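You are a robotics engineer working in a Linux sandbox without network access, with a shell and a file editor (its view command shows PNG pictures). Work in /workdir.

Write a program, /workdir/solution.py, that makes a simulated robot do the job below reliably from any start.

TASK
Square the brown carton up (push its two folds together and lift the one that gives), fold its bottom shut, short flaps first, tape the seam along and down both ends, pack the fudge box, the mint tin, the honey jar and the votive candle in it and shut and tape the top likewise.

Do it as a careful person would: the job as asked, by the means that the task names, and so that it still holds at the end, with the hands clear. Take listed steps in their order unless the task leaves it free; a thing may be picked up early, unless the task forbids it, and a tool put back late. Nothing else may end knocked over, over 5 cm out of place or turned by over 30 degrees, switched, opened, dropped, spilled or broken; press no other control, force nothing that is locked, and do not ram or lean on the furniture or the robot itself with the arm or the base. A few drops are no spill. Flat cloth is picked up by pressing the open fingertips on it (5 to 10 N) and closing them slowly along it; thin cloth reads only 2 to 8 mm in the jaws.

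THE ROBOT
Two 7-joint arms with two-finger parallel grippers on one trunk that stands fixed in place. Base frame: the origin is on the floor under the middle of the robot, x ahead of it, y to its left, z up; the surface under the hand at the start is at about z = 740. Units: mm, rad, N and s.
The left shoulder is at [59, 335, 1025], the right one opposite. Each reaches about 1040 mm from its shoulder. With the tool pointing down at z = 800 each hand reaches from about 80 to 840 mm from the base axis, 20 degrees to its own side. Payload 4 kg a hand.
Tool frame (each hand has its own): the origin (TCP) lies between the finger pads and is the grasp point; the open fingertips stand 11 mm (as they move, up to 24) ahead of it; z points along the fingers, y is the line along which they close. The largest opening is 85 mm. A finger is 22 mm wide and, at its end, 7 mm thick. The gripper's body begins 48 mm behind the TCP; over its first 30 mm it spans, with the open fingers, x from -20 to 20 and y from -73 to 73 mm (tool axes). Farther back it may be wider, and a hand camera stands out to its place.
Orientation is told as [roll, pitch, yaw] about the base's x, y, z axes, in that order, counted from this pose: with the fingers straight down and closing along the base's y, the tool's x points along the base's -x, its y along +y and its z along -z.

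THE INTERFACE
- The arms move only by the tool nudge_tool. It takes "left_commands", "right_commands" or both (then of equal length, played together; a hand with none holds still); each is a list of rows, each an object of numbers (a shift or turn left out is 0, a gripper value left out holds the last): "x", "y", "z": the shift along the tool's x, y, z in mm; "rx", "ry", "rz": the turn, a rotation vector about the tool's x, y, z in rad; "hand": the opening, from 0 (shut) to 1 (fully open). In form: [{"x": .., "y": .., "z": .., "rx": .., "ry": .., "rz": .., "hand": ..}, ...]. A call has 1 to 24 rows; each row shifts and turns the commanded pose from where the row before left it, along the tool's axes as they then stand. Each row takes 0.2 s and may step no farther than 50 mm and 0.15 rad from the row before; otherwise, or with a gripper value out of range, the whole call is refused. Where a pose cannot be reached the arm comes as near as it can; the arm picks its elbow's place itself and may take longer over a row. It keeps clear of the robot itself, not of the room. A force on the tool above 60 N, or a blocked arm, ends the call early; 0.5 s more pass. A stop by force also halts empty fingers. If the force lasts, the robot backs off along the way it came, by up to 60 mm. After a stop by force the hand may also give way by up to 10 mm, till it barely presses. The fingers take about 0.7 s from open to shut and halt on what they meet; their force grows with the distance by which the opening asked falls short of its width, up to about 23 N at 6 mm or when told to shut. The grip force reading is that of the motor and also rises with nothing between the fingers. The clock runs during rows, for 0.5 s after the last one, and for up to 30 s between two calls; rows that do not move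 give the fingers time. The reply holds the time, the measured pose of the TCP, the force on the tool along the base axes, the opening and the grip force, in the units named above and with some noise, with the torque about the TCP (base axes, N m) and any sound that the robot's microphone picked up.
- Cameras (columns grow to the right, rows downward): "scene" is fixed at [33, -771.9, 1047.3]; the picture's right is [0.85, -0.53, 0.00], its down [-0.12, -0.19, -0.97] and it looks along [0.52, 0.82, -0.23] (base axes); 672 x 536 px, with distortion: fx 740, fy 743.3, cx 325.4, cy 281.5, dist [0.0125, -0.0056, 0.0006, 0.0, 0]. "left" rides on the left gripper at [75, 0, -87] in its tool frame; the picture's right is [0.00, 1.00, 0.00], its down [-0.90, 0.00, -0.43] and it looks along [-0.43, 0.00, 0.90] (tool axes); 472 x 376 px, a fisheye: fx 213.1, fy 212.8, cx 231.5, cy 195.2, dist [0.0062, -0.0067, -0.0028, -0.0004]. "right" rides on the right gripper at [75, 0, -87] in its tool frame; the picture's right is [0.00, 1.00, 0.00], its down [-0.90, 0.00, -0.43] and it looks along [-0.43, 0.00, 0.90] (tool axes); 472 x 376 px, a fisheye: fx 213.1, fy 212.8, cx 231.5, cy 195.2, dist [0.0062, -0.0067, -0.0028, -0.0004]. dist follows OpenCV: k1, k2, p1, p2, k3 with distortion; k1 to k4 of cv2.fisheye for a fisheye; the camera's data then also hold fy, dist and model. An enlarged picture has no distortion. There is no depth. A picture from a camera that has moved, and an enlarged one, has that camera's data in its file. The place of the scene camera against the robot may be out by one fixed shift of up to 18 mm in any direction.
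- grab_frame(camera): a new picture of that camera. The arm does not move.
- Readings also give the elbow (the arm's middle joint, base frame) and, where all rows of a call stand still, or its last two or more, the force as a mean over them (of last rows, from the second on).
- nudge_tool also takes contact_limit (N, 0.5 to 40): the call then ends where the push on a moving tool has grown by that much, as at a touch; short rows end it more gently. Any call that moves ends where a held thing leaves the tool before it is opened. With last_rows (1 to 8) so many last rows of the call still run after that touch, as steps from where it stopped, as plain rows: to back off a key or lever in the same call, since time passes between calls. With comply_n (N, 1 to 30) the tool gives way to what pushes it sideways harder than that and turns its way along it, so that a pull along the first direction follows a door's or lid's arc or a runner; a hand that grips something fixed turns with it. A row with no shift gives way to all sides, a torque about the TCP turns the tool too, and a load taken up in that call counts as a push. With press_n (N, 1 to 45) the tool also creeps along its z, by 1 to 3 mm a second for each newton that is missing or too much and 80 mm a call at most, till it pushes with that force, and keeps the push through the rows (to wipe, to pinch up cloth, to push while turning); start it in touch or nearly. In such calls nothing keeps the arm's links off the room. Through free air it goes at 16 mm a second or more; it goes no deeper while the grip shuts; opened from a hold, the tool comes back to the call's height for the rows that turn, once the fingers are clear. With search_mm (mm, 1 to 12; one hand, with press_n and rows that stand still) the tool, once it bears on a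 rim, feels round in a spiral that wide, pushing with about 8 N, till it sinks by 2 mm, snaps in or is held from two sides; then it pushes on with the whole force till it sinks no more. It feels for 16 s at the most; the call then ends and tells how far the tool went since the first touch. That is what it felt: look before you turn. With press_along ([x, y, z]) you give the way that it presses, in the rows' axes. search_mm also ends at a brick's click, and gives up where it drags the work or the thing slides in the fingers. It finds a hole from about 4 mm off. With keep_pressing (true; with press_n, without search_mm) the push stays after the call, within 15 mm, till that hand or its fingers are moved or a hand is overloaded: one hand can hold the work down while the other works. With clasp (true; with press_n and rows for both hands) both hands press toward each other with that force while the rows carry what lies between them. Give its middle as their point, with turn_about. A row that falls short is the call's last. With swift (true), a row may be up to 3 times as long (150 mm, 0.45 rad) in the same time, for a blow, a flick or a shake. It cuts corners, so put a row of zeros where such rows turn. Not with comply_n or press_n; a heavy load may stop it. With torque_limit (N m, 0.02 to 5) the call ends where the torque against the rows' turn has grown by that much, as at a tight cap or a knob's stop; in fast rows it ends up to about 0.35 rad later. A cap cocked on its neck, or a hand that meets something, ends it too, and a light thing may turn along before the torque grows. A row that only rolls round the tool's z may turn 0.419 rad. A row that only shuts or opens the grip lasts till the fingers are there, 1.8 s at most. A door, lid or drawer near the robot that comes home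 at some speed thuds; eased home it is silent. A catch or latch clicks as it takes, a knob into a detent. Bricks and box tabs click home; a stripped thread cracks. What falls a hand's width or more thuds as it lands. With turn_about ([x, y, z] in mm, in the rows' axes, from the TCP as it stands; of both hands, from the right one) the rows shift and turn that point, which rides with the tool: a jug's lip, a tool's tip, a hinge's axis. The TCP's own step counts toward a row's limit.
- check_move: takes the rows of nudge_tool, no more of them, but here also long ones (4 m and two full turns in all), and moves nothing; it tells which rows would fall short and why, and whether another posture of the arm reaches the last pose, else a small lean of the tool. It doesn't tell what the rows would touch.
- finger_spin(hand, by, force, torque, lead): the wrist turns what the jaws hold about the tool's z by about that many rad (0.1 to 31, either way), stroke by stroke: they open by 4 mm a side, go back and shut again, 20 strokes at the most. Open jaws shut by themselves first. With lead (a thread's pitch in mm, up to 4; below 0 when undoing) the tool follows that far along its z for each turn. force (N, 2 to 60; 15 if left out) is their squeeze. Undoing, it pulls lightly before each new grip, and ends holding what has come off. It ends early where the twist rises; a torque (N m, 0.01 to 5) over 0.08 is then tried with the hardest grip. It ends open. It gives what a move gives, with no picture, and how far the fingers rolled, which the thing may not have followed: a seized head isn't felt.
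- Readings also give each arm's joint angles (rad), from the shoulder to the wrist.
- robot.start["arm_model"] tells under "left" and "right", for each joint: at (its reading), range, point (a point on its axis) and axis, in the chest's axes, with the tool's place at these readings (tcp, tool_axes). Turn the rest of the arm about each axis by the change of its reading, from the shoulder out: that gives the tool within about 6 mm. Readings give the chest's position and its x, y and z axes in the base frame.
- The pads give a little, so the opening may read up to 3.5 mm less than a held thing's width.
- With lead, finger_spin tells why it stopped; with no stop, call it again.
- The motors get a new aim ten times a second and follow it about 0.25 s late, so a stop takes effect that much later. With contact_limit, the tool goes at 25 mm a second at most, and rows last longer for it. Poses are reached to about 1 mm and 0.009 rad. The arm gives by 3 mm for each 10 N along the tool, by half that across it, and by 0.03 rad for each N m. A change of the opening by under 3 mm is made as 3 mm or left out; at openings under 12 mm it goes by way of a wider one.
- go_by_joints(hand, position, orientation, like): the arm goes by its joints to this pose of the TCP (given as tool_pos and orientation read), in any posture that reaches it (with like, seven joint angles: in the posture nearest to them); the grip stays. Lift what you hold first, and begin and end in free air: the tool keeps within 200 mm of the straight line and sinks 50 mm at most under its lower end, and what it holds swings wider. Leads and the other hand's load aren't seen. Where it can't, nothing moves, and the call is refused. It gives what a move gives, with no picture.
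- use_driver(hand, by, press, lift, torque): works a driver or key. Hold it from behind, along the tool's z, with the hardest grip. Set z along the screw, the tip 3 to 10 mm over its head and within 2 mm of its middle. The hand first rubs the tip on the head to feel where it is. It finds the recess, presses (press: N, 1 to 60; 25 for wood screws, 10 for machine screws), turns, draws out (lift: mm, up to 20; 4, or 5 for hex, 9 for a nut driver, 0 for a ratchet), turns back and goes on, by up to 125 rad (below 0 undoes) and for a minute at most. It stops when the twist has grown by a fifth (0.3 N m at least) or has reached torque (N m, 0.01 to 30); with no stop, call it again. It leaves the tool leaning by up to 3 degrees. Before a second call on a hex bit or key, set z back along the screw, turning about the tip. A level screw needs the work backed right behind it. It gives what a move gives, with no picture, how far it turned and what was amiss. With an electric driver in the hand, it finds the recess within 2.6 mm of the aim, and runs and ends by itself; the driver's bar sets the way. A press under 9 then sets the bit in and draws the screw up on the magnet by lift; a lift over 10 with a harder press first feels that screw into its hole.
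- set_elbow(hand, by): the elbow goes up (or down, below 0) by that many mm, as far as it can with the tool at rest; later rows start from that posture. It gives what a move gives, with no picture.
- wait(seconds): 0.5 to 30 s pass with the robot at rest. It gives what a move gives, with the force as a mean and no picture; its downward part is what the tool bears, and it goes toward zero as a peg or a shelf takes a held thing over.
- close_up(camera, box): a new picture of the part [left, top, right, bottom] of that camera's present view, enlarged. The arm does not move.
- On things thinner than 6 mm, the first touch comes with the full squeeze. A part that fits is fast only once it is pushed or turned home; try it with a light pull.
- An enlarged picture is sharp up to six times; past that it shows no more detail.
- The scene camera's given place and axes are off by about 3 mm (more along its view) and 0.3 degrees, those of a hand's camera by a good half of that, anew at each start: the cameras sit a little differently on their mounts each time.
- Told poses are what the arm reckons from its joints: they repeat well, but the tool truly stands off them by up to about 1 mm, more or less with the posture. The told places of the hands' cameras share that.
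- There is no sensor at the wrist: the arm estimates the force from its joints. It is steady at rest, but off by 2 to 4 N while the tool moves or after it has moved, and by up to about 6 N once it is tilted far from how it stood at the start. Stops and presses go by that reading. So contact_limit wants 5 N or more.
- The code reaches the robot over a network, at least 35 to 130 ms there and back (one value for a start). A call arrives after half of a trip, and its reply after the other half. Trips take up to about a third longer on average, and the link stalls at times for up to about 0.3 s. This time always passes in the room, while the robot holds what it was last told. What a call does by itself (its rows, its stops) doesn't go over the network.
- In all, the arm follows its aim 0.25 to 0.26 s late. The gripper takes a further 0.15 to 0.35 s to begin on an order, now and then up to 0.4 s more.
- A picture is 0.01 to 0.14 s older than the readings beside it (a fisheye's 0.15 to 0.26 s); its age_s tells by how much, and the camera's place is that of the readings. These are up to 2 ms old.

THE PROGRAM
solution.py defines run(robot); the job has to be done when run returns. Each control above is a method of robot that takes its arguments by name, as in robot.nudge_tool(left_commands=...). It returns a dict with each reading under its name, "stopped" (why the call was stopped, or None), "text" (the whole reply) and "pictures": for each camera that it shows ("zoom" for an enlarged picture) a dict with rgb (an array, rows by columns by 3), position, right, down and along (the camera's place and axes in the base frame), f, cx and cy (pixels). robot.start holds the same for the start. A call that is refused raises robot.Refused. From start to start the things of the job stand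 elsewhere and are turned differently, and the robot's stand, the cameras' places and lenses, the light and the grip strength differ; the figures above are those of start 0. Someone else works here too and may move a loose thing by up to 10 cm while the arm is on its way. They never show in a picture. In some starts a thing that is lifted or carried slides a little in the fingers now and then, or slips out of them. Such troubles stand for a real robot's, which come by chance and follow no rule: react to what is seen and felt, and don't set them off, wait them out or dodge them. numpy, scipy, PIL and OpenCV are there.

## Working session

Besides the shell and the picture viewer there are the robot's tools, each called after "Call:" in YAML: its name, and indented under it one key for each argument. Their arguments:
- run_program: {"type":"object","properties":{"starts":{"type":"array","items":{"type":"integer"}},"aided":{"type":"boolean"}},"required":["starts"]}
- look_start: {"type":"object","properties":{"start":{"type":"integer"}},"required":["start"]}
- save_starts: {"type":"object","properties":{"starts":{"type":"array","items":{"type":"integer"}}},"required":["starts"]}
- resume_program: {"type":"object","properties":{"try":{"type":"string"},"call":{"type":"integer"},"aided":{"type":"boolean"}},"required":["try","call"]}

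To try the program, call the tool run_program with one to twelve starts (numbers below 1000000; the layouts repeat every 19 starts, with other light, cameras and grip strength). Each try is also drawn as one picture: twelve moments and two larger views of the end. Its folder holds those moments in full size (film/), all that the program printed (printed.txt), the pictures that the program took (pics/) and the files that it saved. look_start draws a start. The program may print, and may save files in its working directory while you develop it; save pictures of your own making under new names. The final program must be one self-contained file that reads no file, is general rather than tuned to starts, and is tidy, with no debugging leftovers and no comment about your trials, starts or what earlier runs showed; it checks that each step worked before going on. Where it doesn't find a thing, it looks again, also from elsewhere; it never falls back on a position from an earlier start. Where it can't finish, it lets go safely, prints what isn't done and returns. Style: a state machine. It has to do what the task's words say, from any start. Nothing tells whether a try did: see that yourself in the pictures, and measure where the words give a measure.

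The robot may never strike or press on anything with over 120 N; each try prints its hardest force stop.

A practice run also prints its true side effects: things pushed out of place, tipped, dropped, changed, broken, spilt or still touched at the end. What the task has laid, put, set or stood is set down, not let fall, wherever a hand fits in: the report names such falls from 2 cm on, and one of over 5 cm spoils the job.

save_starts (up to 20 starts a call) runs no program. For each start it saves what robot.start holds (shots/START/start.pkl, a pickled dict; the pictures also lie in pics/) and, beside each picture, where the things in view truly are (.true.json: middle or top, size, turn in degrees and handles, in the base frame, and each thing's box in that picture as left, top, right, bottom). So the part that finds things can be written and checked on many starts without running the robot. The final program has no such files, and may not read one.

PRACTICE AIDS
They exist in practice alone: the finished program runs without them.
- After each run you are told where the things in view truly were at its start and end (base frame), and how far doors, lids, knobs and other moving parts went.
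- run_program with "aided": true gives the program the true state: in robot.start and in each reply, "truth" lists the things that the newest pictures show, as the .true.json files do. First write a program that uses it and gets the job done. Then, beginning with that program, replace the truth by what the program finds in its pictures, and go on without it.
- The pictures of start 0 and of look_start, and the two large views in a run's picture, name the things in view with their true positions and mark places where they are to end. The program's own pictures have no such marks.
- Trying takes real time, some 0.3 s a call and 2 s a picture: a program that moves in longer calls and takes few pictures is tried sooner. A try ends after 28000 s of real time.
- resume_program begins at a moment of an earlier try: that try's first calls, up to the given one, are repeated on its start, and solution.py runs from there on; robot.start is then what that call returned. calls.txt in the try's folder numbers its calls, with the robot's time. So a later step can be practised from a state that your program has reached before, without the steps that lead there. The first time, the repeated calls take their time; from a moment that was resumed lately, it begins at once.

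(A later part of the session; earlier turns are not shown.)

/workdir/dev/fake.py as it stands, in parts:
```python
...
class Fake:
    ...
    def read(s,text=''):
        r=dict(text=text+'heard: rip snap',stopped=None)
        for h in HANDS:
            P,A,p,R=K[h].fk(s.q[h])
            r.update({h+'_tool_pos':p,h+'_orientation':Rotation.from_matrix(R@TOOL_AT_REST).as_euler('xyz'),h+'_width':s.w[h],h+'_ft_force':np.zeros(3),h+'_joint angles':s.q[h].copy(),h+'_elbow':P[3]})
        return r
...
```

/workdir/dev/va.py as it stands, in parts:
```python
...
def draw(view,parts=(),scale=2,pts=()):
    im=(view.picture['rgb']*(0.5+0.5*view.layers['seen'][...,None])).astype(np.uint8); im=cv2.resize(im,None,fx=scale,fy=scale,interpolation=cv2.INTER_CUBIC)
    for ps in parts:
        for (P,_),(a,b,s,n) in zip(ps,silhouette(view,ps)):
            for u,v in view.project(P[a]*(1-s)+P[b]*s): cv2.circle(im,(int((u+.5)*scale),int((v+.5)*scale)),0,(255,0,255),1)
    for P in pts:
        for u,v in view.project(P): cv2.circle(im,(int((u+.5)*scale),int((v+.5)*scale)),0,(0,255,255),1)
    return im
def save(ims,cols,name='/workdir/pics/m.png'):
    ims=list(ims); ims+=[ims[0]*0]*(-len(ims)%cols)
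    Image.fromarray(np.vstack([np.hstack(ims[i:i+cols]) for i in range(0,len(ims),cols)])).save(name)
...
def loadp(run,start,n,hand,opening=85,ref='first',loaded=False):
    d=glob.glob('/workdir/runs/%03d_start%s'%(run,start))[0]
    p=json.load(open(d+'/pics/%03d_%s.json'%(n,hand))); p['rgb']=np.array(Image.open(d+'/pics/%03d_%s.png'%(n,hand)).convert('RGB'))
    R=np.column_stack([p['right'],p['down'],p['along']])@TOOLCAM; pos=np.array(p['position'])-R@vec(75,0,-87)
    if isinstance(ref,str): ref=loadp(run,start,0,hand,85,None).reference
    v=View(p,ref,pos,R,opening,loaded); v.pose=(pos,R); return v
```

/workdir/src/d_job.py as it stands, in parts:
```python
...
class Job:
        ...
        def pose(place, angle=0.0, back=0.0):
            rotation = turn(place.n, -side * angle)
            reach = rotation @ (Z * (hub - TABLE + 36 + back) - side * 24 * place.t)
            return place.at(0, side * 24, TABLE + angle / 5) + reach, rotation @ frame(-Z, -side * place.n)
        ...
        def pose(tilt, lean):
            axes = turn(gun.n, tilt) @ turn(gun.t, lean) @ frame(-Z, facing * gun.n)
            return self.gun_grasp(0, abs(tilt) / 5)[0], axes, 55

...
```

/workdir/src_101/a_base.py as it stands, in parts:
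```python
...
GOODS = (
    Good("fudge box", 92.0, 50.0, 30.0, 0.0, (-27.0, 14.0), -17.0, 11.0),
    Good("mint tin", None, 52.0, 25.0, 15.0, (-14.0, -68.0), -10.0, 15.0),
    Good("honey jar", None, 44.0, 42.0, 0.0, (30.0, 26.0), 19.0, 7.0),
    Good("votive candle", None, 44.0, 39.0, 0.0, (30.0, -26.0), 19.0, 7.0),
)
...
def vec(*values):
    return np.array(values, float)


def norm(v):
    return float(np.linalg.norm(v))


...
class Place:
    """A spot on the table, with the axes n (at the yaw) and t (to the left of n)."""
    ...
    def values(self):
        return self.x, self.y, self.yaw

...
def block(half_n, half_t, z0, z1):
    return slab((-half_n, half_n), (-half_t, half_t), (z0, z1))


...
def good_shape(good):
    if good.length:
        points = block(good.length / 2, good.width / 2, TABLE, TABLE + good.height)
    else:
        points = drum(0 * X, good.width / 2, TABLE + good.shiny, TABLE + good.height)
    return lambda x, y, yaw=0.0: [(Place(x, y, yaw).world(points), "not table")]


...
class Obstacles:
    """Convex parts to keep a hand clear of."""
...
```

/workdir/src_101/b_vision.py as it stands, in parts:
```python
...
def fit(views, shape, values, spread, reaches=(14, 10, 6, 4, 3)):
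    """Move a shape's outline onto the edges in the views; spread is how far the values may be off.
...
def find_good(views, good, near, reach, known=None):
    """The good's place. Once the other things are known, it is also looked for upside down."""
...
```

```bash
cd /workdir; cat dev/pp.py; cat dev/va.py; ls runs/101_start216/pics | grep png | tail -45 | tr '\n' ' '; cat runs/101_start216/calls.txt | tail -150 | cut -c1-110 | head -60
```

```text
import sys,glob,cv2,numpy as np
# pp.py run start name... (pics of a run) -> pics/m.png
r,k=sys.argv[1:3]; d=glob.glob('/workdir/runs/%03d_start%s'%(int(r),k))[0]; ims=[]
for a in sys.argv[3:]:
    f=glob.glob(d+'/pics/%03d_%s*.png'%(int(a.rstrip('lr')),a[-1] if a[-1] in 'lr' else ''))[0]
    im=cv2.imread(f)[:,30:-30].copy(); cv2.putText(im,f.split('/')[-1][:-4],(5,15),0,0.5,(0,255,255),1); ims.append(im)
while len(ims)%3 and len(ims)>3: ims.append(0*ims[0])
cv2.imwrite('/workdir/pics/m.png',np.vstack([np.hstack(ims[i:i+3]) for i in range(0,len(ims),3)]))
# offline helpers: load saved views
import sys,pickle,glob
exec(open('/workdir/src/a_base.py').read()+open('/workdir/src/b_vision.py').read())
from PIL import Image
np.set_printoptions(precision=2,suppress=True,linewidth=200)
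def load(run,call,hand=None):
    f=glob.glob('/workdir/runs/%03d_*/v_%03d_%s.pkl'%(run,call,hand or '*'))[0]
    return loadf(f)
def loadf(f):
    pic,tab,p,R,o,both,T=pickle.load(open(f,'rb')); v=View(pic,tab,p,R,o); v.both,v.T,v.pose,v.opening=both,T,(p,R),o
    return v
def draw(view,parts=(),scale=2,pts=()):
    im=(view.picture['rgb']*(0.5+0.5*view.layers['seen'][...,None])).astype(np.uint8); im=cv2.resize(im,None,fx=scale,fy=scale,interpolation=cv2.INTER_CUBIC)
    for ps in parts:
        for (P,_),(a,b,s,n) in zip(ps,silhouette(view,ps)):
            for u,v in view.project(P[a]*(1-s)+P[b]*s): cv2.circle(im,(int((u+.5)*scale),int((v+.5)*scale)),0,(255,0,255),1)
    for P in pts:
        for u,v in view.project(P): cv2.circle(im,(int((u+.5)*scale),int((v+.5)*scale)),0,(0,255,255),1)
    return im
def save(ims,cols,name='/workdir/pics/m.png'):
    ims=list(ims); ims+=[ims[0]*0]*(-len(ims)%cols)
    Image.fromarray(np.vstack([np.hstack(ims[i:i+cols]) for i in range(0,len(ims),cols)])).save(name)
import json
TOOLCAM=np.array([[0,1,0],[-0.9026,0,-0.4305],[-0.4305,0,0.9026]])
def loadp(run,start,n,hand,opening=85,ref='first',loaded=False):
    d=glob.glob('/workdir/runs/%03d_start%s'%(run,start))[0]
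    p=json.load(open(d+'/pics/%03d_%s.json'%(n,hand))); p['rgb']=np.array(Image.open(d+'/pics/%03d_%s.png'%(n,hand)).convert('RGB'))
    R=np.column_stack([p['right'],p['down'],p['along']])@TOOLCAM; pos=np.array(p['position'])-R@vec(75,0,-87)
    if isinstance(ref,str): ref=loadp(run,start,0,hand,85,None).reference
    v=View(p,ref,pos,R,opening,loaded); v.pose=(pos,R); return v
259_left.png 265_right.png 270_left.png 273_left.png 276_left.png 279_left.png 286_right.png 289_right.png 299_right.png 306_right.png 308_right.png 311_left.png 312_right.png 315_left.png 316_right.png 322_left.png 325_left.png 328_left.png 331_left.png 337_right.png 341_right.png 350_left.png 353_left.png 356_left.png 359_left.png 372_left.png 377_right.png 381_right.png 390_right.png 393_right.png 396_right.png 406_right.png 409_right.png 412_right.png 421_left.png 424_left.png 427_left.png 431_left.png 443_right.png 448_right.png 452_right.png 455_right.png 464_right.png 467_right.png 470_right.png 278 482.8 s nudge_tool
279 485.0 s nudge_tool
280 486.0 s wait
281 486.1 s grab_frame
282 487.5 s nudge_tool
283 488.6 s wait
284 488.7 s grab_frame
285 490.1 s nudge_tool
286 491.1 s wait
287 491.2 s grab_frame
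288 492.8 s nudge_tool
289 493.9 s wait
290 493.9 s grab_frame
291 494.9 s nudge_tool
292 496.7 s nudge_tool
293 501.3 s nudge_tool
294 504.6 s nudge_tool
295 505.7 s wait
296 505.8 s grab_frame
297 512.7 s nudge_tool
298 513.7 s wait
299 513.8 s grab_frame
300 514.9 s wait
301 516.6 s nudge_tool
302 519.0 s nudge_tool
303 520.0 s nudge_tool
304 520.7 s nudge_tool
305 524.5 s nudge_tool
306 528.1 s nudge_tool
307 529.2 s wait
308 529.3 s grab_frame
309 530.9 s nudge_tool
310 531.9 s wait
311 532.0 s grab_frame
312 533.4 s nudge_tool
313 534.5 s wait
314 534.5 s grab_frame
315 536.1 s nudge_tool
316 537.2 s wait
317 537.2 s grab_frame
318 538.2 s nudge_tool
319 540.2 s nudge_tool
320 541.0 s nudge_tool
321 543.5 s nudge_tool
322 547.3 s nudge_tool
323 550.1 s nudge_tool
324 551.3 s nudge_tool
325 552.4 s nudge_tool
326 553.1 s nudge_tool
327 556.0 s nudge_tool
328 557.1 s wait
329 557.2 s grab_frame
330 559.1 s nudge_tool
331 563.0 s nudge_tool
332 566.6 s nudge_tool
333 567.7 s wait
334 567.8 s grab_frame
335 570.7 s nudge_tool
336 571.8 s wait
337 571.8 s grab_frame
```

```bash
cd /workdir/dev; python3 pp.py 101 216 350l 353l 356l 359l 390r 393r 396r 424l 427l; grep -n "def settle" -A32 ../src/b_vision.py; grep -n "def find_good" -A28 ../src/b_vision.py; grep -n "def good_shape" -A16 ../src/*.py;  grep -n "def feel_down" -A6 ../src/d_job.py
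```

```text
213:def settle(views, shape, place, extra=(), least=0.5):
214-    """The fit of a thing on the table from a rough place on, or None if it does not hold."""
215-    result = fit(views, shape, (*place.values, *extra), (30, 30, 15, *[20] * len(extra)))
216-    return result if result.support >= least and result.doubt[:2].max() < 2.5 else None
217-
218-
219-def find_carton(views, form, near, reach):
220-    """The fit of the carton in that form, at the place expected or within reach of it."""
221-    result = settle(views, form.shape, near, form.extra, least=0.7)
222-    if result:
223-        return result
224-    score, place, view = search(views, outline_bands(*form.half_sizes, 10, 2, 10), ("card", "not card"),
225-                                form.level, near.foot, reach, range(-88, 90, 4), 4.0)
226-    return settle([view], form.shape, place, form.extra) if score > 0.25 else None
227-
228-
229-def carton_place(result):
230-    return Place(*result.values[:2], wrap(result.values[2], 180))
231-
232-
233-def colours_of(good):
234-    return [good.name, UNDERSIDES[good.name]] if good.name in UNDERSIDES else [good.name]
235-
236-
237-def find_good(views, good, near, reach, known=None):
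238-    """The good's place. Once the other things are known, it is also looked for upside down."""
239-    half = good.width / 2
240-    sizes, yaws = ((good.length / 2, half), range(-90, 90, 10)) if good.length else ((half, None), (0,))
241-    for colour in colours_of(good) if known else [good.name]:
242-        score, place, view = search(views, outline_bands(*sizes, 60, 5, 12), (colour, "table"),
243-                                    TABLE + good.height, near.foot, reach, yaws, known=known)
244-        result = score > 0.25 and settle([view], good_shape(good), place, least=LEAST_SUPPORT)
245-        if result and not (known and known.distance(vec(*result.values[:2], TABLE + good.height)[None])[0] < 6):
237:def find_good(views, good, near, reach, known=None):
238-    """The good's place. Once the other things are known, it is also looked for upside down."""
239-    half = good.width / 2
240-    sizes, yaws = ((good.length / 2, half), range(-90, 90, 10)) if good.length else ((half, None), (0,))
241-    for colour in colours_of(good) if known else [good.name]:
242-        score, place, view = search(views, outline_bands(*sizes, 60, 5, 12), (colour, "table"),
243-                                    TABLE + good.height, near.foot, reach, yaws, known=known)
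244-        result = score > 0.25 and settle([view], good_shape(good), place, least=LEAST_SUPPORT)
245-        if result and not (known and known.distance(vec(*result.values[:2], TABLE + good.height)[None])[0] < 6):
246-            return Place(*result.values)
247-    return None
248-
249-
250-def find_stray(views, good, near, reach, known):
251-    """The rough place of a thing of a round good's size and of any colour, off the known things."""
252-    score, place, _ = search(views, outline_bands(good.height / 2, None, 60, 20, 12), ("not table", "table"),
253-                             TABLE + good.width / 2, near.foot, reach, known=known)
254-    return place if score > 0.5 else None
255-
256-
257-def top_face(good):
258-    """Points on a round good's top, about its middle."""
259-    return np.vstack([drum(0 * X, radius, good.height / 2, good.height / 2) for radius in (6, 12, 18)])
260-
261-
262-def top_likeness(views, good, place):
263-    """How well a lying good's face towards n has the colour of its top; a half if no view is on that face."""
264-    face = place.world(laid(top_face(good), good))
265-    shares = [view.share(good.name, face) for view in views if unit(view.eye - face.mean(axis=0)) @ place.n > 0.2]
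../src/a_base.py:276:def good_shape(good):
../src/a_base.py-277-    if good.length:
../src/a_base.py-278-        points = block(good.length / 2, good.width / 2, TABLE, TABLE + good.height)
../src/a_base.py-279-    else:
../src/a_base.py-280-        points = drum(0 * X, good.width / 2, TABLE + good.shiny, TABLE + good.height)
../src/a_base.py-281-    return lambda x, y, yaw=0.0: [(Place(x, y, yaw).world(points), "not table")]
../src/a_base.py-282-
../src/a_base.py-283-
../src/a_base.py-284-def laid(points, good):
../src/a_base.py-285-    """Points about a round good's middle, in the frame of the place where it lies with its top towards n."""
../src/a_base.py-286-    return points @ turn(Y, 90).T + Z * (TABLE + good.width / 2)
../src/a_base.py-287-
../src/a_base.py-288-
../src/a_base.py-289-def lying_shape(good):
../src/a_base.py-290-    points = laid(drum(0 * X, good.width / 2, -good.height / 2, good.height / 2), good)
../src/a_base.py-291-    return lambda x, y, yaw: [(Place(x, y, yaw).world(points), "not table")]
../src/a_base.py-292-
563:    def feel_down(self, hand, waypoint, where):
564-        self.hands.true_up()
565-        if not self.hands.go(**{hand: [waypoint]}, touch=10):
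566-            raise Setback(f"the fingers met something {where}")
567-
568-    def shut_on_gun(self):
569-        hands = self.hands
```

View /workdir/pics/m.png

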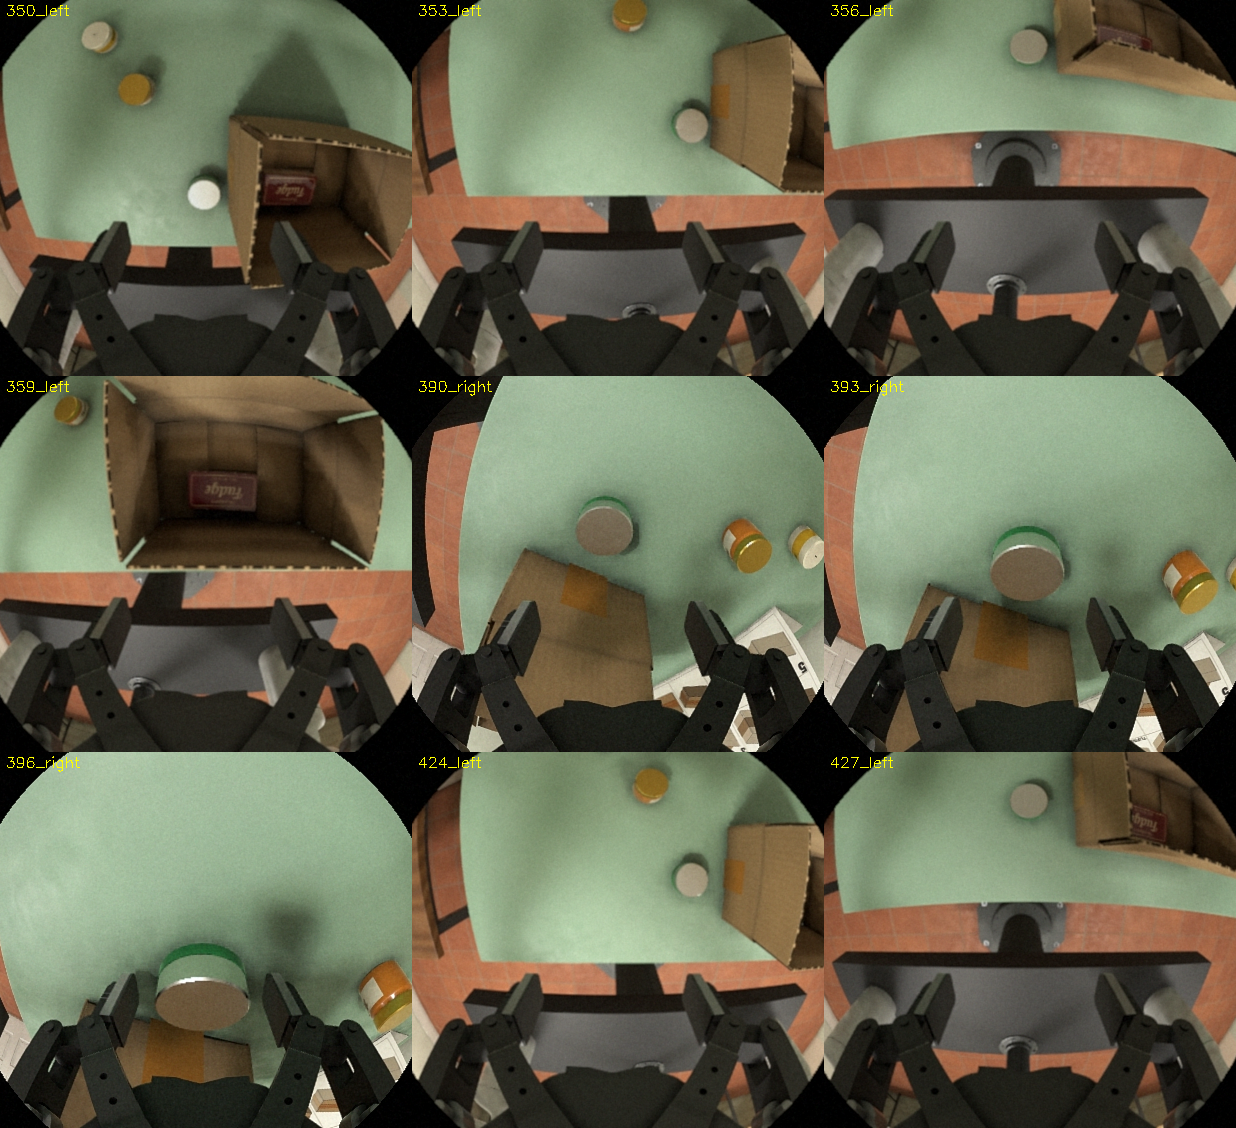

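```bash
cd /workdir/dev; grep -n "GOODS = " -B14 -A12 ../src/a_base.py; grep -n "LEAST_SUPPORT\|UNDERSIDES" ../src/*.py; sed -n 1,212p ../src/b_vision.py
```

```text
38-# Where the gun's handle is held, and how steeply the gun then hangs.
39-Hold = namedtuple("Hold", "point droop")
40-MIDDLE_HOLD, END_HOLD = Hold(np.array([-70.0, -17.0, 0.0]), 42.0), Hold(np.array([-130.0, -17.0, 0.0]), 62.0)
41-GUN_ROLL = np.array([35.0, 7.5, 0.0])
42-GUN_ROLLER = np.array([141.0, -50.0, 0.0])
43-GUN_HANG = (-59.0, 17.5, 60.5, 45.4)
44-
45-# How the gun can rest: its turn about its length, its nose's rise and its middle's height.
46-GUN_RESTS = {"flat": (0, 0, 29.0), "flipped": (180, 4, 27.0),
47-             "on its roller": (90, 7, 46.0), "on its roll": (-90, 21, 48.0)}
48-
49-# Up to the height that is shiny, a good mirrors the table. The slot is (across, along) in the
50-# carton. To keep clear of the walls the hand tilts across the carton and leans along it.
51-Good = namedtuple("Good", "name length width height shiny slot tilt lean")
52:GOODS = (
53-    Good("fudge box", 92.0, 50.0, 30.0, 0.0, (-27.0, 14.0), -17.0, 11.0),
54-    Good("mint tin", None, 52.0, 25.0, 15.0, (-14.0, -68.0), -10.0, 15.0),
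55-    Good("honey jar", None, 44.0, 42.0, 0.0, (30.0, 26.0), 19.0, 7.0),
56-    Good("votive candle", None, 44.0, 39.0, 0.0, (30.0, -26.0), 19.0, 7.0),
57-)
58-UNDERSIDES = {"mint tin": "bare tin"}
59-FLANKS = {"honey jar": ["honey", "bare tin"], "votive candle": ["bare tin"]}
60-
61-# How the carton is opened: its angle, how far it is rolled on the table, the squeeze, where its
62-# lowest fold lies, how far the backing finger reaches past its fold, and both fingers' leans.
63-Bend = namedtuple("Bend", "opened rolled squeeze hinge overlap back_lean lift_lean")
64-LIFTING = ((8, 8, 14, -35, 0, 0, 4), (12, 12, 10, -35, 0, 0, 4), (20, 20, 6, -37, 0, 0, 4))
../src/a_base.py:58:UNDERSIDES = {"mint tin": "bare tin"}
../src/b_vision.py:172:LEAST_SUPPORT = 0.62
../src/b_vision.py:234:    return [good.name, UNDERSIDES[good.name]] if good.name in UNDERSIDES else [good.name]
../src/b_vision.py:244:        result = score > 0.25 and settle([view], good_shape(good), place, least=LEAST_SUPPORT)
../src/b_vision.py:274:    if lying.support > max(standing.support, LEAST_SUPPORT):
../src/b_vision.py:280:    return place if standing.support > LEAST_SUPPORT and not known else None
../src/d_job.py:857:            result = settle(hands.look(hand), good_shape(good), place, least=LEAST_SUPPORT)
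# ---------------------------------------------------------------- vision

def colour_ratios(rgb):
    logs = np.log(cv2.GaussianBlur(np.asarray(rgb, np.float32) + 2, (0, 0), 0.7))
    return np.dstack([logs[..., 0] - logs[..., 1], logs[..., 1] - logs[..., 2], logs[..., 1]])


class View:
    """A picture of a hand's fisheye camera, without what the hand and its load hide.

    Its colours are taken against a reference, the table's colour in that camera.
    """

    def __init__(self, picture, reference, position, axes, opening, loaded=False):
        self.picture = picture
        self.eye = np.array(picture["position"], float)
        self.axes = np.column_stack([picture["right"], picture["down"], picture["along"]])
        self.ratios = colour_ratios(picture["rgb"])
        rows, columns = np.indices(self.ratios.shape[:2])
        seen = (np.hypot(columns - picture["cx"], rows - picture["cy"]) < 1.07 * picture["f"])
        seen = seen.astype(np.uint8)
        half, end = opening / 2, finger_length(opening)
        for s in (1, -1):
            for points in (slab((-13, 13), (s * (half - 2), s * (half + 11)), (end + 2, end - 40)),
                           np.vstack([slab((-16, 18), (s * (half - 2), s * (half + 26)), (end - 36,)),
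                                      slab((-22, 22), (0, s * 80), (-70,))])):
                self.hide(seen, position + points @ axes.T)
        self.hide(seen, position + slab((-22, 22), (-45, 45), (-45, -80)) @ axes.T)
        if loaded:
            self.hide(seen, position + slab((-50, 50), (-half - 3, half + 3), (-15, 35)) @ axes.T)
        self.layers = {"rgb": np.asarray(picture["rgb"], np.float32), "seen": seen.astype(np.float32)}
        self.reference = self.table_colour() if reference is None else reference
        self.ratios -= self.reference
        self.layers["yellow"] = self.ratios[..., 1].copy()

    def table_colour(self):
        """The colour of the table top, which is greener than most of what lies on it."""
        grid = level_grid((450, -100), 200, 550, TABLE, 10)
        colours = colour_ratios(self.sample("rgb", grid))[self.sample("seen", grid) > 0.99]
        if len(colours) < 500:
            raise Setback("the table is not in view")
        tint = np.median(colours[colours[:, 0] < np.median(colours[:, 0]), :2], axis=0)
        alike = np.linalg.norm(self.ratios[..., :2] - tint, axis=-1) < 0.1
        return np.median(self.ratios[alike & (self.layers["seen"] > 0)], axis=0)

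    def hide(self, seen, points):
        cv2.fillConvexPoly(seen, cv2.convexHull(np.round(self.project(points)).astype(np.int32)), 0)

    def project(self, points):
        p, (k1, k2, k3, k4) = self.picture, self.picture["dist"][:4]
        local = (points - self.eye) @ self.axes
        radius = np.hypot(local[..., 0], local[..., 1]) + 1e-9
        angle = np.minimum(np.arctan2(radius, local[..., 2]), 1.5)
        a2 = angle * angle
        scale = angle * (1 + a2 * (k1 + a2 * (k2 + a2 * (k3 + a2 * k4)))) / radius
        return np.stack([p["cx"] + p["f"] * local[..., 0] * scale,
                         p["cy"] + p["fy"] * local[..., 1] * scale], axis=-1)

    def pixel_size(self, points):
        return np.linalg.norm(points - self.eye, axis=1) / self.picture["f"]

    def layer(self, colour):
        """How much each pixel is of that colour, from 0 to 1."""
        if colour.startswith("not "):
            return 1 - self.layer(colour[4:])
        if colour not in self.layers:
            start, end, radius, (darkest, brightest) = COLOURS[colour]
            offset, stretch = self.ratios[..., :2] - start, np.subtract(end, start)
            share = np.clip(offset @ stretch / (stretch @ stretch), 0, 1)
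            distance = np.linalg.norm(offset - share[..., None] * stretch, axis=-1)
            light = np.minimum(self.ratios[..., 2] - darkest, brightest - self.ratios[..., 2])
            like = np.minimum(0.5 + 1.5 * (1 - distance / radius), 0.5 + 2.5 * light)
            self.layers[colour] = np.clip(like, 0, 1).astype(np.float32)
        return self.layers[colour]

    def sample(self, colour, points):
        """The layer at a two-dimensional array of points."""
        pixels = self.project(points).astype(np.float32)
        return cv2.remap(self.layer(colour), pixels[..., 0], pixels[..., 1], cv2.INTER_LINEAR)

    def share(self, colour, points):
        """How much of what is seen of the points has that colour."""
        seen = self.sample("seen", points[None])
        return float((self.sample(colour, points[None]) * seen).sum() / max(seen.sum(), 0.5 * len(points)))


def level_grid(centre, half_x, half_y, z, step):
    xs, ys = (np.arange(-(half // step), half // step + 1) * step for half in (half_x, half_y))
    return vec(centre[0], centre[1], z) + xs[:, None, None] * X + ys[None, :, None] * Y


def outline_bands(half_n, half_t, inner, gap, outer):
    """A pattern: bands inside and outside a rectangle, or a circle where half_t is None."""
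    def bands(n, t):
        depth = np.hypot(n, t) - half_n if half_t is None else np.maximum(abs(n) - half_n, abs(t) - half_t)
        return (depth < 0) & (depth > -inner), (depth > gap) & (depth < gap + outer)
    return bands, math.hypot(half_n, half_t or 0) + 1.5 * (gap + outer)


def search(views, pattern, colours, z, near, reach, yaws=(0,), step=3.0, known=None):
    """Where at height z, off the known things, the pattern's two areas best show the two colours.

    Gives the score, the place and the view.
    """
    bands, size = pattern
    grid = level_grid(near, reach + size, reach + size, z, step)
    allowed = np.abs(grid[..., :2] - near[:2]).max(axis=-1) <= reach
    if known:
        allowed[allowed] = known.distance(grid[allowed]) > 12
    window = level_grid((0, 0), size, size, 0, step)
    seen = [view.sample("seen", grid) for view in views]
    maps = [[view.sample(colour, grid) * mask for colour in colours] for view, mask in zip(views, seen)]
    best = (0.0, None, None)
    for yaw in yaws:
        kernels = [(band / band.sum()).astype(np.float32)
                   for band in bands(window @ heading(yaw), window @ heading(yaw + 90))]
        for view, mask, layers in zip(views, seen, maps):
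            score = allowed.astype(np.float32)
            for kernel, layer in zip(kernels, layers):
                score *= cv2.filter2D(layer, -1, kernel) / (0.15 + 0.85 * np.maximum(
                    cv2.filter2D(mask, -1, kernel), 0.5))
            cell = np.unravel_index(score.argmax(), score.shape)
            if score[cell] > best[0]:
                best = (float(score[cell]), Place(*grid[cell][:2], yaw), view)
    return best


def silhouette(view, parts, spacing=3.0):
    """For each part, its uncovered outline: corner pairs, shares between them and normals."""
    cones = []
    for points, _ in parts:
        rays = points - view.eye
        local = rays @ frame(rays.mean(axis=0), view.axes[:, 0])
        first = cv2.convexHull((1000 * local[:, :2] / local[:, 2:]).astype(np.float32),
                               returnPoints=False).ravel()
        second = np.roll(first, -1)
        normals = unit(np.cross(rays[first], rays[second]))
        cones.append((first, second, normals * -np.sign(normals @ rays.mean(axis=0))[:, None]))
    outlines = []
    for (points, _), (first, second, normals) in zip(parts, cones):
        lengths = np.linalg.norm(points[second] - points[first], axis=1)
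        ends = np.cumsum(lengths)
        along = np.arange(spacing / 2, ends[-1], spacing)
        edge = np.searchsorted(ends, along)
        share = (1 - (ends[edge] - along) / lengths[edge])[:, None]
        beyond = points[first[edge]] * (1 - share) + points[second[edge]] * share + 4 * normals[edge]
        bare = np.all([((beyond - view.eye) @ cone[2].T).max(axis=1) > 0 for cone in cones], axis=0)
        outlines.append((first[edge][bare], second[edge][bare], share[bare], normals[edge][bare]))
    return outlines


def edge_offsets(view, colour, points, normals, reach):
    """How far along each normal the colour ends, how clearly, and whether that is in view."""
    step = view.pixel_size(points).mean() / 2
    count, width = int(reach / step) + 3, 6
    offsets = np.arange(-count - width, count + width + 1) * step
    lines = points[:, None] + normals[:, None] * offsets[None, :, None]
    kernel = np.r_[np.ones(width), 0, -np.ones(width)][None].astype(np.float32) / width
    seen = cv2.erode(view.sample("seen", lines), np.ones((1, 2 * width + 1), np.uint8)) > 0.99
    drop = cv2.filter2D(view.sample(colour, lines), -1, kernel) * seen
    peak = (drop * (1 - 0.3 * np.abs(offsets) / offsets[-1]))[:, width:-width].argmax(axis=1) + width
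    rows, window = np.arange(len(peak)), np.arange(-4, width + 1)
    blend = view.sample("rgb", lines)[rows[:, None], peak[:, None] + window]
    blend = blend - blend[:, -1:]
    inside = (blend * blend[:, :1]).sum(axis=2) / ((blend[:, :1] ** 2).sum(axis=2) + 1e-6)
    edge = offsets[peak] + (window[0] - 0.5 + np.clip(inside, 0, 1).sum(axis=1)) * step
    return edge, drop[rows, peak], seen[:, count + width]


Fit = namedtuple("Fit", "values support doubt")
SWELL = 0.5
LEAST_SUPPORT = 0.62
WIDE_REACHES = (25, 18, 12, 8, 5, 4, 3)


def fit(views, shape, values, spread, reaches=(14, 10, 6, 4, 3)):
    """Move a shape's outline onto the edges in the views; spread is how far the values may be off.

    Blur makes an outline swell or shrink all round, which is one more unknown. The support is
    the share of the visible outline that found its edge; the doubt tells for each value how
    loosely the edges fix it.
    """
    start = np.array(values, float)
    values, prior = start.copy(), np.diag(1 / np.array([*spread, SWELL]) ** 2)
    for reach in reaches:
        parts = shape(*values)
        nudged = [shape(*(values + 0.1 * row)) for row in np.eye(len(values))]
        slopes, errors, found = [np.empty((0, len(prior)))], [[]], [np.empty(0, bool)]
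        for view in views:
            for k, (first, second, share, normals) in enumerate(silhouette(view, parts)):
                if not (len(first) and parts[k][1]):
                    continue
                points, *moved = (p[k][0][first] * (1 - share) + p[k][0][second] * share
                                  for p in (parts, *nudged))
                error, height, seen = edge_offsets(view, parts[k][1], points, normals, reach)
                columns = [((m - points) * normals).sum(axis=1) / 0.1 for m in moved]
                slopes.append(np.column_stack([*columns, view.pixel_size(points)])[seen])
                errors.append(error[seen])
                found.append(height[seen] > 0.35)
        slopes, errors, found = np.vstack(slopes), np.hstack(errors), np.hstack(found)
        if found.sum() < 12:
            return Fit(values, 0.0, np.array(spread, float))
        change = np.zeros(len(prior))
        for scale in (reach, reach / 2, reach / 3):
            weight = found / (1 + ((errors - slopes @ change) / scale) ** 2) / 4
            information = slopes.T @ (slopes * weight[:, None]) + prior
            change = np.linalg.solve(information, slopes.T @ (weight * errors) + prior @ [*(start - values), 0])
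        values = values + change[:-1]
    support = float(np.mean(found & (np.abs(errors - slopes @ change) < 3)))
    return Fit(values, support, np.sqrt(np.diag(np.linalg.inv(information)))[:-1])
```

```bash
cd /workdir/dev; cat > t216.py <<'E'
exec(open('va.py').read())
good=GOODS[1]; ims=[]
for n,o in ((390,85),(393,good.width+22),(396,good.width+22),(406,85),(409,good.width+22),(412,good.width+22),(448,85),(452,good.width+22),(455,good.width+22),(464,85),(467,good.width+22),(470,good.width+22)):
    v=loadp(101,216,n,'right',min(o,85))
    if o==85 and n in(390,406,448,464):
        pl=find_good([v],good,Place(457,-14),170,Obstacles([(vec(0,900,0)[None]+block(5,5,0,5),None)])); print(n,'found',pl and pl.values)
    r=fit([v],good_shape(good),pl.values,(30,30,15))
    print(n,v.pose[0],r.values,r.support,r.doubt)
    ims.append(draw(v,[good_shape(good)(*r.values)],1))
save(ims,3)
E
python3 t216.py
```

```text
390 found (427.3429903342891, -16.626917548009693, 4.581172388416608)
390 [436.23 -14.31 865.31] [427.54 -16.74   5.96] 1.0 [ 0.56  0.68 11.85]
393 [427.54 -16.88 810.99] [427.49 -14.91   8.5 ] 0.8360655737704918 [ 0.64  0.83 11.71]
396 [427.92 -16.79 765.49] [424.39 -10.89   6.25] 0.6065573770491803 [ 0.71  0.8  12.9 ]
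406 found (434.8481025368967, -14.834479420202333, 2.900112987757404)
406 [428.08 -16.31 865.08] [435.12 -14.73  11.61] 0.819672131147541 [ 0.69  0.59 11.94]
409 [435.72 -14.53 810.18] [433.06 -16.65   3.98] 0.6557377049180327 [ 0.84  0.92 12.68]
412 [436.13 -14.42 765.98] [425.73 -30.33   4.99] 0.8863636363636364 [ 0.75  0.9  12.92]
448 found (460.5902046309139, -9.287725810211752, 0.06636180763238997)
448 [463.51  -8.95 865.25] [461.52  -8.87   5.01] 0.8032786885245902 [ 0.75  0.66 12.61]
452 [462.6   -8.44 810.95] [462.82  -7.77   6.94] 0.7377049180327869 [ 0.74  0.81 12.7 ]
455 [461.8   -9.04 765.26] [452.7  -23.09  -1.6 ] 0.8863636363636364 [ 0.77  0.91 12.82]
464 found (454.409532166565, -10.261324587956532, 8.701782365591855)
464 [461.87  -9.18 865.12] [454.5  -10.22  18.33] 1.0 [ 0.54  0.62 11.33]
467 [454.79 -10.3  811.35] [453.26  -9.16  13.25] 0.8032786885245902 [ 0.66  0.85 12.34]
470 [454.4  -10.28 764.95] [451.38  -4.24  12.57] 0.5573770491803278 [ 0.71  0.81 12.15]
```

View /workdir/pics/m.png

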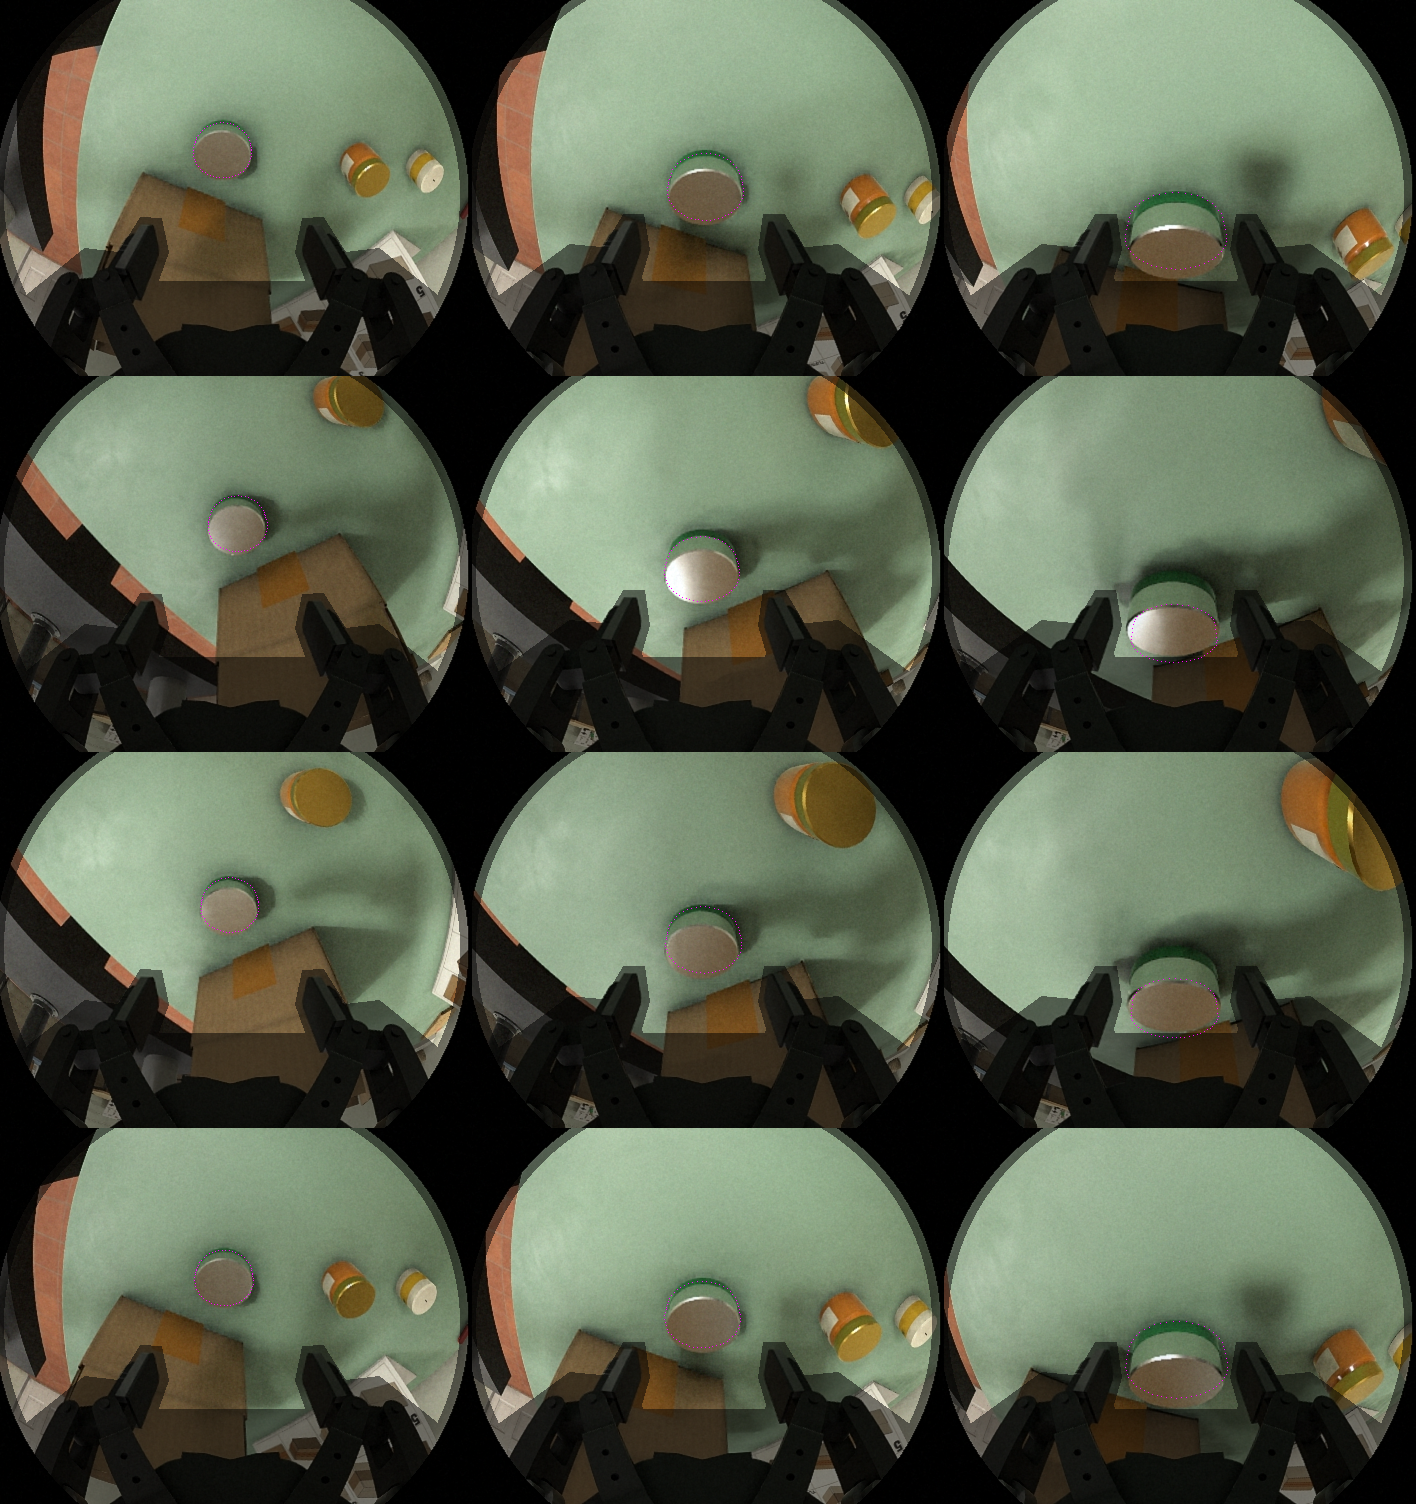

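```bash
cd /workdir/dev; cat > t216b.py <<'E'
exec(open('va.py').read())
good=GOODS[1]; ims=[]
for n,o in ((390,85),(393,good.width+22),(396,good.width+22),(406,85),(409,good.width+22),(412,good.width+22),(448,85),(452,good.width+22),(455,good.width+22),(464,85),(467,good.width+22),(470,good.width+22)):
    v=loadp(101,216,n,'right',min(o,85))
    if o==85 and n in(390,406,448,464):
        pl=find_good([v],good,Place(457,-14),170,Obstacles([(vec(0,900,0)[None]+block(5,5,0,5),None)])); print(n,'found',np.round(pl.values,1))
    out=[]
    for sh in (15,0,25):
        r=fit([v],good_shape(good._replace(shiny=sh)),pl.values,(30,30,15))
        out.append('%2d: d=%4.1f s=%.2f'%(sh,norm(r.values[:2]-pl.foot[:2]),r.support))
    print(n,out)
E
python3 t216b.py; grep -n "def drum" -A5 ../src/a_base.py; cd ../runs; for r in 07 08 09 10; do for f in ${r}*/printed.txt; do if grep -q "\(fudge box\|mint tin\|honey jar\|votive candle\) slipped" $f; then echo "$(dirname $f): $(grep -o '\(fudge box\|mint tin\|honey jar\|votive candle\) slipped' $f | tr '\n' ';') -> $(tail -1 $f | cut -c1-50) ($(wc -l < $f) lines)"; fi; done; done; ls -d 07* 08* 09* 10* | wc -l
```

```text
390 found [427.3 -16.6   4.6]
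390 ['15: d= 0.2 s=1.00', ' 0: d= 2.6 s=0.99', '25: d= 2.9 s=0.98']
393 ['15: d= 1.7 s=0.84', ' 0: d= 3.7 s=0.94', '25: d= 4.7 s=0.94']
396 ['15: d= 6.5 s=0.61', ' 0: d= 4.9 s=0.77', '25: d= 5.9 s=0.78']
406 found [434.8 -14.8   2.9]
406 ['15: d= 0.3 s=0.82', ' 0: d= 3.5 s=0.85', '25: d= 2.6 s=0.46']
409 ['15: d= 2.6 s=0.66', ' 0: d= 5.1 s=0.82', '25: d= 5.7 s=0.96']
412 ['15: d=18.0 s=0.89', ' 0: d= 5.4 s=0.62', '25: d= 7.8 s=0.87']
448 found [460.6  -9.3   0.1]
448 ['15: d= 1.0 s=0.80', ' 0: d= 3.1 s=0.85', '25: d= 1.1 s=0.67']
452 ['15: d= 2.7 s=0.74', ' 0: d= 3.8 s=0.85', '25: d= 4.3 s=0.94']
455 ['15: d=15.9 s=0.89', ' 0: d= 2.9 s=0.68', '25: d= 5.9 s=0.90']
464 found [454.4 -10.3   8.7]
464 ['15: d= 0.1 s=1.00', ' 0: d= 2.6 s=1.00', '25: d= 2.9 s=0.96']
467 ['15: d= 1.6 s=0.80', ' 0: d= 3.7 s=0.94', '25: d= 4.0 s=0.94']
470 ['15: d= 6.7 s=0.56', ' 0: d= 4.7 s=0.88', '25: d= 5.6 s=0.88']
210:def drum(centre, radius, z0, z1):
211-    return np.array([centre + heading(a) * radius + Z * z
212-                     for a in range(0, 360, 10) for z in (z0, z1)])
213-
214-
215-def flat_shape(x, y, yaw):
071_start79: mint tin slipped; -> The carton is packed and taped. (4 lines)
078_start109: mint tin slipped; -> The carton is packed and taped. (5 lines)
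078_start110: mint tin slipped; -> The carton is packed and taped. (6 lines)
080_start123: fudge box slipped;fudge box slipped; -> The carton is packed and taped. (3 lines)
083_start133: mint tin slipped; -> The carton is packed and taped. (4 lines)
083_start135: fudge box slipped; -> The carton is packed and taped. (3 lines)
083_start139: mint tin slipped; -> The carton is packed and taped. (2 lines)
086_start144: fudge box slipped;fudge box slipped; -> The carton is packed and taped. (3 lines)
088_start158: honey jar slipped; -> The carton is packed and taped. (3 lines)
089_start173: votive candle slipped; -> The carton is packed and taped. (3 lines)
090_start187: fudge box slipped; -> The carton is packed and taped. (4 lines)
090_start189: honey jar slipped; -> Not done: pack the honey jar, pack the votive cand (12 lines)
095_start155: mint tin slipped;honey jar slipped; -> Not done: fold the top shut, tape the top (5 lines)
097_start214: fudge box slipped;votive candle slipped; -> The carton is packed and taped. (8 lines)
099_start214: votive candle slipped;votive candle slipped; -> Not done: fold the top shut, tape the top (4 lines)
101_start216: mint tin slipped; -> Not done: pack the mint tin, pack the honey jar, p (10 lines)
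101_start224: honey jar slipped; -> The carton is packed and taped. (6 lines)
207
```

```bash
cd /workdir; sed -n 1,70p src/d_job.py; sed -n 257,300p src/b_vision.py; cat dev/b.py
```

```text
# ---------------------------------------------------------------- the job

STEPS = ("square the carton up", "fold the bottom shut", "tape the bottom", "turn the carton over",
         *("pack the " + good.name for good in GOODS), "fold the top shut", "tape the top")
SAFE_LEVEL = TABLE + 330.0
CARRY_LIFT = 200.0
LEAST_ROOM = 6.0
DRAG = 80.0
MOST_SETBACKS = 8
MOST_GRASPS_INSIDE = 6
GUN = "tape gun"


class Job:
    """The state machine: each state is a method that returns the name of the next one.

    After a setback the hands let go, and the job goes on with the state named in resume.
    """

    def __init__(self, robot):
        self.robot, self.hands = robot, Hands(robot)
        self.end = "bottom"
        self.done, self.resume = [], None
        self.carton = Place(450, -150)
        self.station = self.leaflet = self.lifted_from = None
        self.gun = self.gun_home = self.gun_hang = None
        self.gun_rest, self.gun_hold = "flat", MIDDLE_HOLD
        self.goods, self.missed, self.fallen_in = {}, [], []
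        self.side = 1

    def run(self):
        state, setbacks = "survey", Counter()
        while state:
            self.resume = state
            try:
                state = getattr(self, state)()
            except (Setback, self.robot.Refused) as setback:
                print(f"{state} ({self.end}): {setback}")
                setbacks[state, len(self.done)] += 1
                going_on = self.let_go(setback) and setbacks[state, len(self.done)] <= MOST_SETBACKS
                state = self.resume if going_on else None
        missing = [step for step in STEPS if step not in self.done]
        missing += [f"set the {name} down (it fell into the carton)" for name in self.fallen_in]
        print("Not done: " + ", ".join(missing) if missing else "The carton is packed and taped.")

    def tick(self, step):
        if step not in self.done:
            self.done.append(step)

    def let_go(self, cause):
        """Lay down what the hands hold and take them clear of everything; False if that fails."""
        hands = self.hands
        try:
            hands.wait(0.5)
            first, second = HANDS[::-1] if hands.load["right"] == GUN else HANDS
            with suppress(Setback):
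                self.rise(first)
            self.rise(second)
            self.rise(first)
            for hand, load in hands.load.items():
                if load == GUN:
                    self.return_gun()
                elif load:
                    self.set_down(hand, self.lifted_from)
            for hand in filter(hands.astray, HANDS if isinstance(cause, OutOfReach) else ()):
                self.untwist(hand)
        except (Setback, self.robot.Refused) as setback:
            print(f"letting go: {setback}")
            return False
        return True
def top_face(good):
    """Points on a round good's top, about its middle."""
    return np.vstack([drum(0 * X, radius, good.height / 2, good.height / 2) for radius in (6, 12, 18)])


def top_likeness(views, good, place):
    """How well a lying good's face towards n has the colour of its top; a half if no view is on that face."""
    face = place.world(laid(top_face(good), good))
    shares = [view.share(good.name, face) for view in views if unit(view.eye - face.mean(axis=0)) @ place.n > 0.2]
    return min(1.0, 4 * np.mean(shares)) if shares else 0.5


def find_fallen(views, good, near):
    """The place of a round good that lies with its top towards n or that stands on its top; else None."""
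    standing = fit(views, good_shape(good), near.values, (30, 30, 15))
    fits = [fit(views, lying_shape(good), (near.x, near.y, yaw), (30, 30, 15)) for yaw in range(0, 180, 45)]
    lying = max(fits, key=lambda result: result.support)
    if lying.support > max(standing.support, LEAST_SUPPORT):
        ends = [Place(*lying.values + (0, 0, angle)) for angle in (0, 180)]
        return max(ends, key=partial(top_likeness, views, good))
    place = Place(*standing.values)
    face = place.at(0, 0, TABLE + good.height / 2) + top_face(good)
    known = max(view.share(colour, face) for view in views for colour in colours_of(good)) > 0.3
    return place if standing.support > LEAST_SUPPORT and not known else None


def gun_likeness(view, place, rest):
    """How well the colours on top of the handle and of the roll agree with a gun that rests so."""
    roll = np.vstack([drum(GUN_ROLL, 45, -24, 24), drum(GUN_ROLL, 54, -12, 12)])
    roll = place.world(rested(roll[(roll[:, 1] > 24) | (roll[:, 2] > 0)], rest))
    roll = roll[roll[:, 2] > roll[:, 2].max() - 22]
    handle = place.world(rested(slab(range(-145, -50, 5), (-21, -13), (-4, 4)), rest))
    return view.share("handle", handle) * (1 - view.share("handle", roll)) * min(1, 5 * view.share("tape", roll))


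def place_by_handle(views, near):
    """The exact place of the gun that lies flat near that place, or None."""
    result = fit(views, handle_shape, near.values, (30, 30, 15), WIDE_REACHES)
    return Place(*result.values) if result.support > 0.6 else None


def find_gun(views, near, reach):
    """The gun's place and the way it rests, both None if its handle is not found."""
    score, handle, view = search(views, outline_bands(55, 9, 9, 12, 12), ("handle", "not handle"),
import sys,base64,glob
# b.py [stop=state:end] [from=run:start:call] [final]
o=dict(a.split('=') if '=' in a else (a,1) for a in sys.argv[1:])
src=''.join(open(f).read() for f in sorted(glob.glob('/workdir/src/*.py')))
if 'final' not in o:
    blob,call=None,0
    if 'from' in o:
        r,k,c=o['from'].split(':'); call=int(c); f=glob.glob('/workdir/runs/%03d_start%s/ck_%03d_*.pkl'%(int(r),k,call))[-1]; print('resume',f.split('/')[-2:],call)
        blob=base64.b64encode(open(f,'rb').read()).decode()
    src+='\nBLOB=%r\nCALL=%d\nSTOP=%r\nDRAW=True\nTRUTH=True\n'%(blob,call,o.get('stop'))+open('/workdir/dev/dbg.py').read()
    if 'x' in o: src+=open('/workdir/dev/'+o['x']).read()
open('/workdir/solution.py','w').write(src); compile(src,'solution.py','exec')
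```

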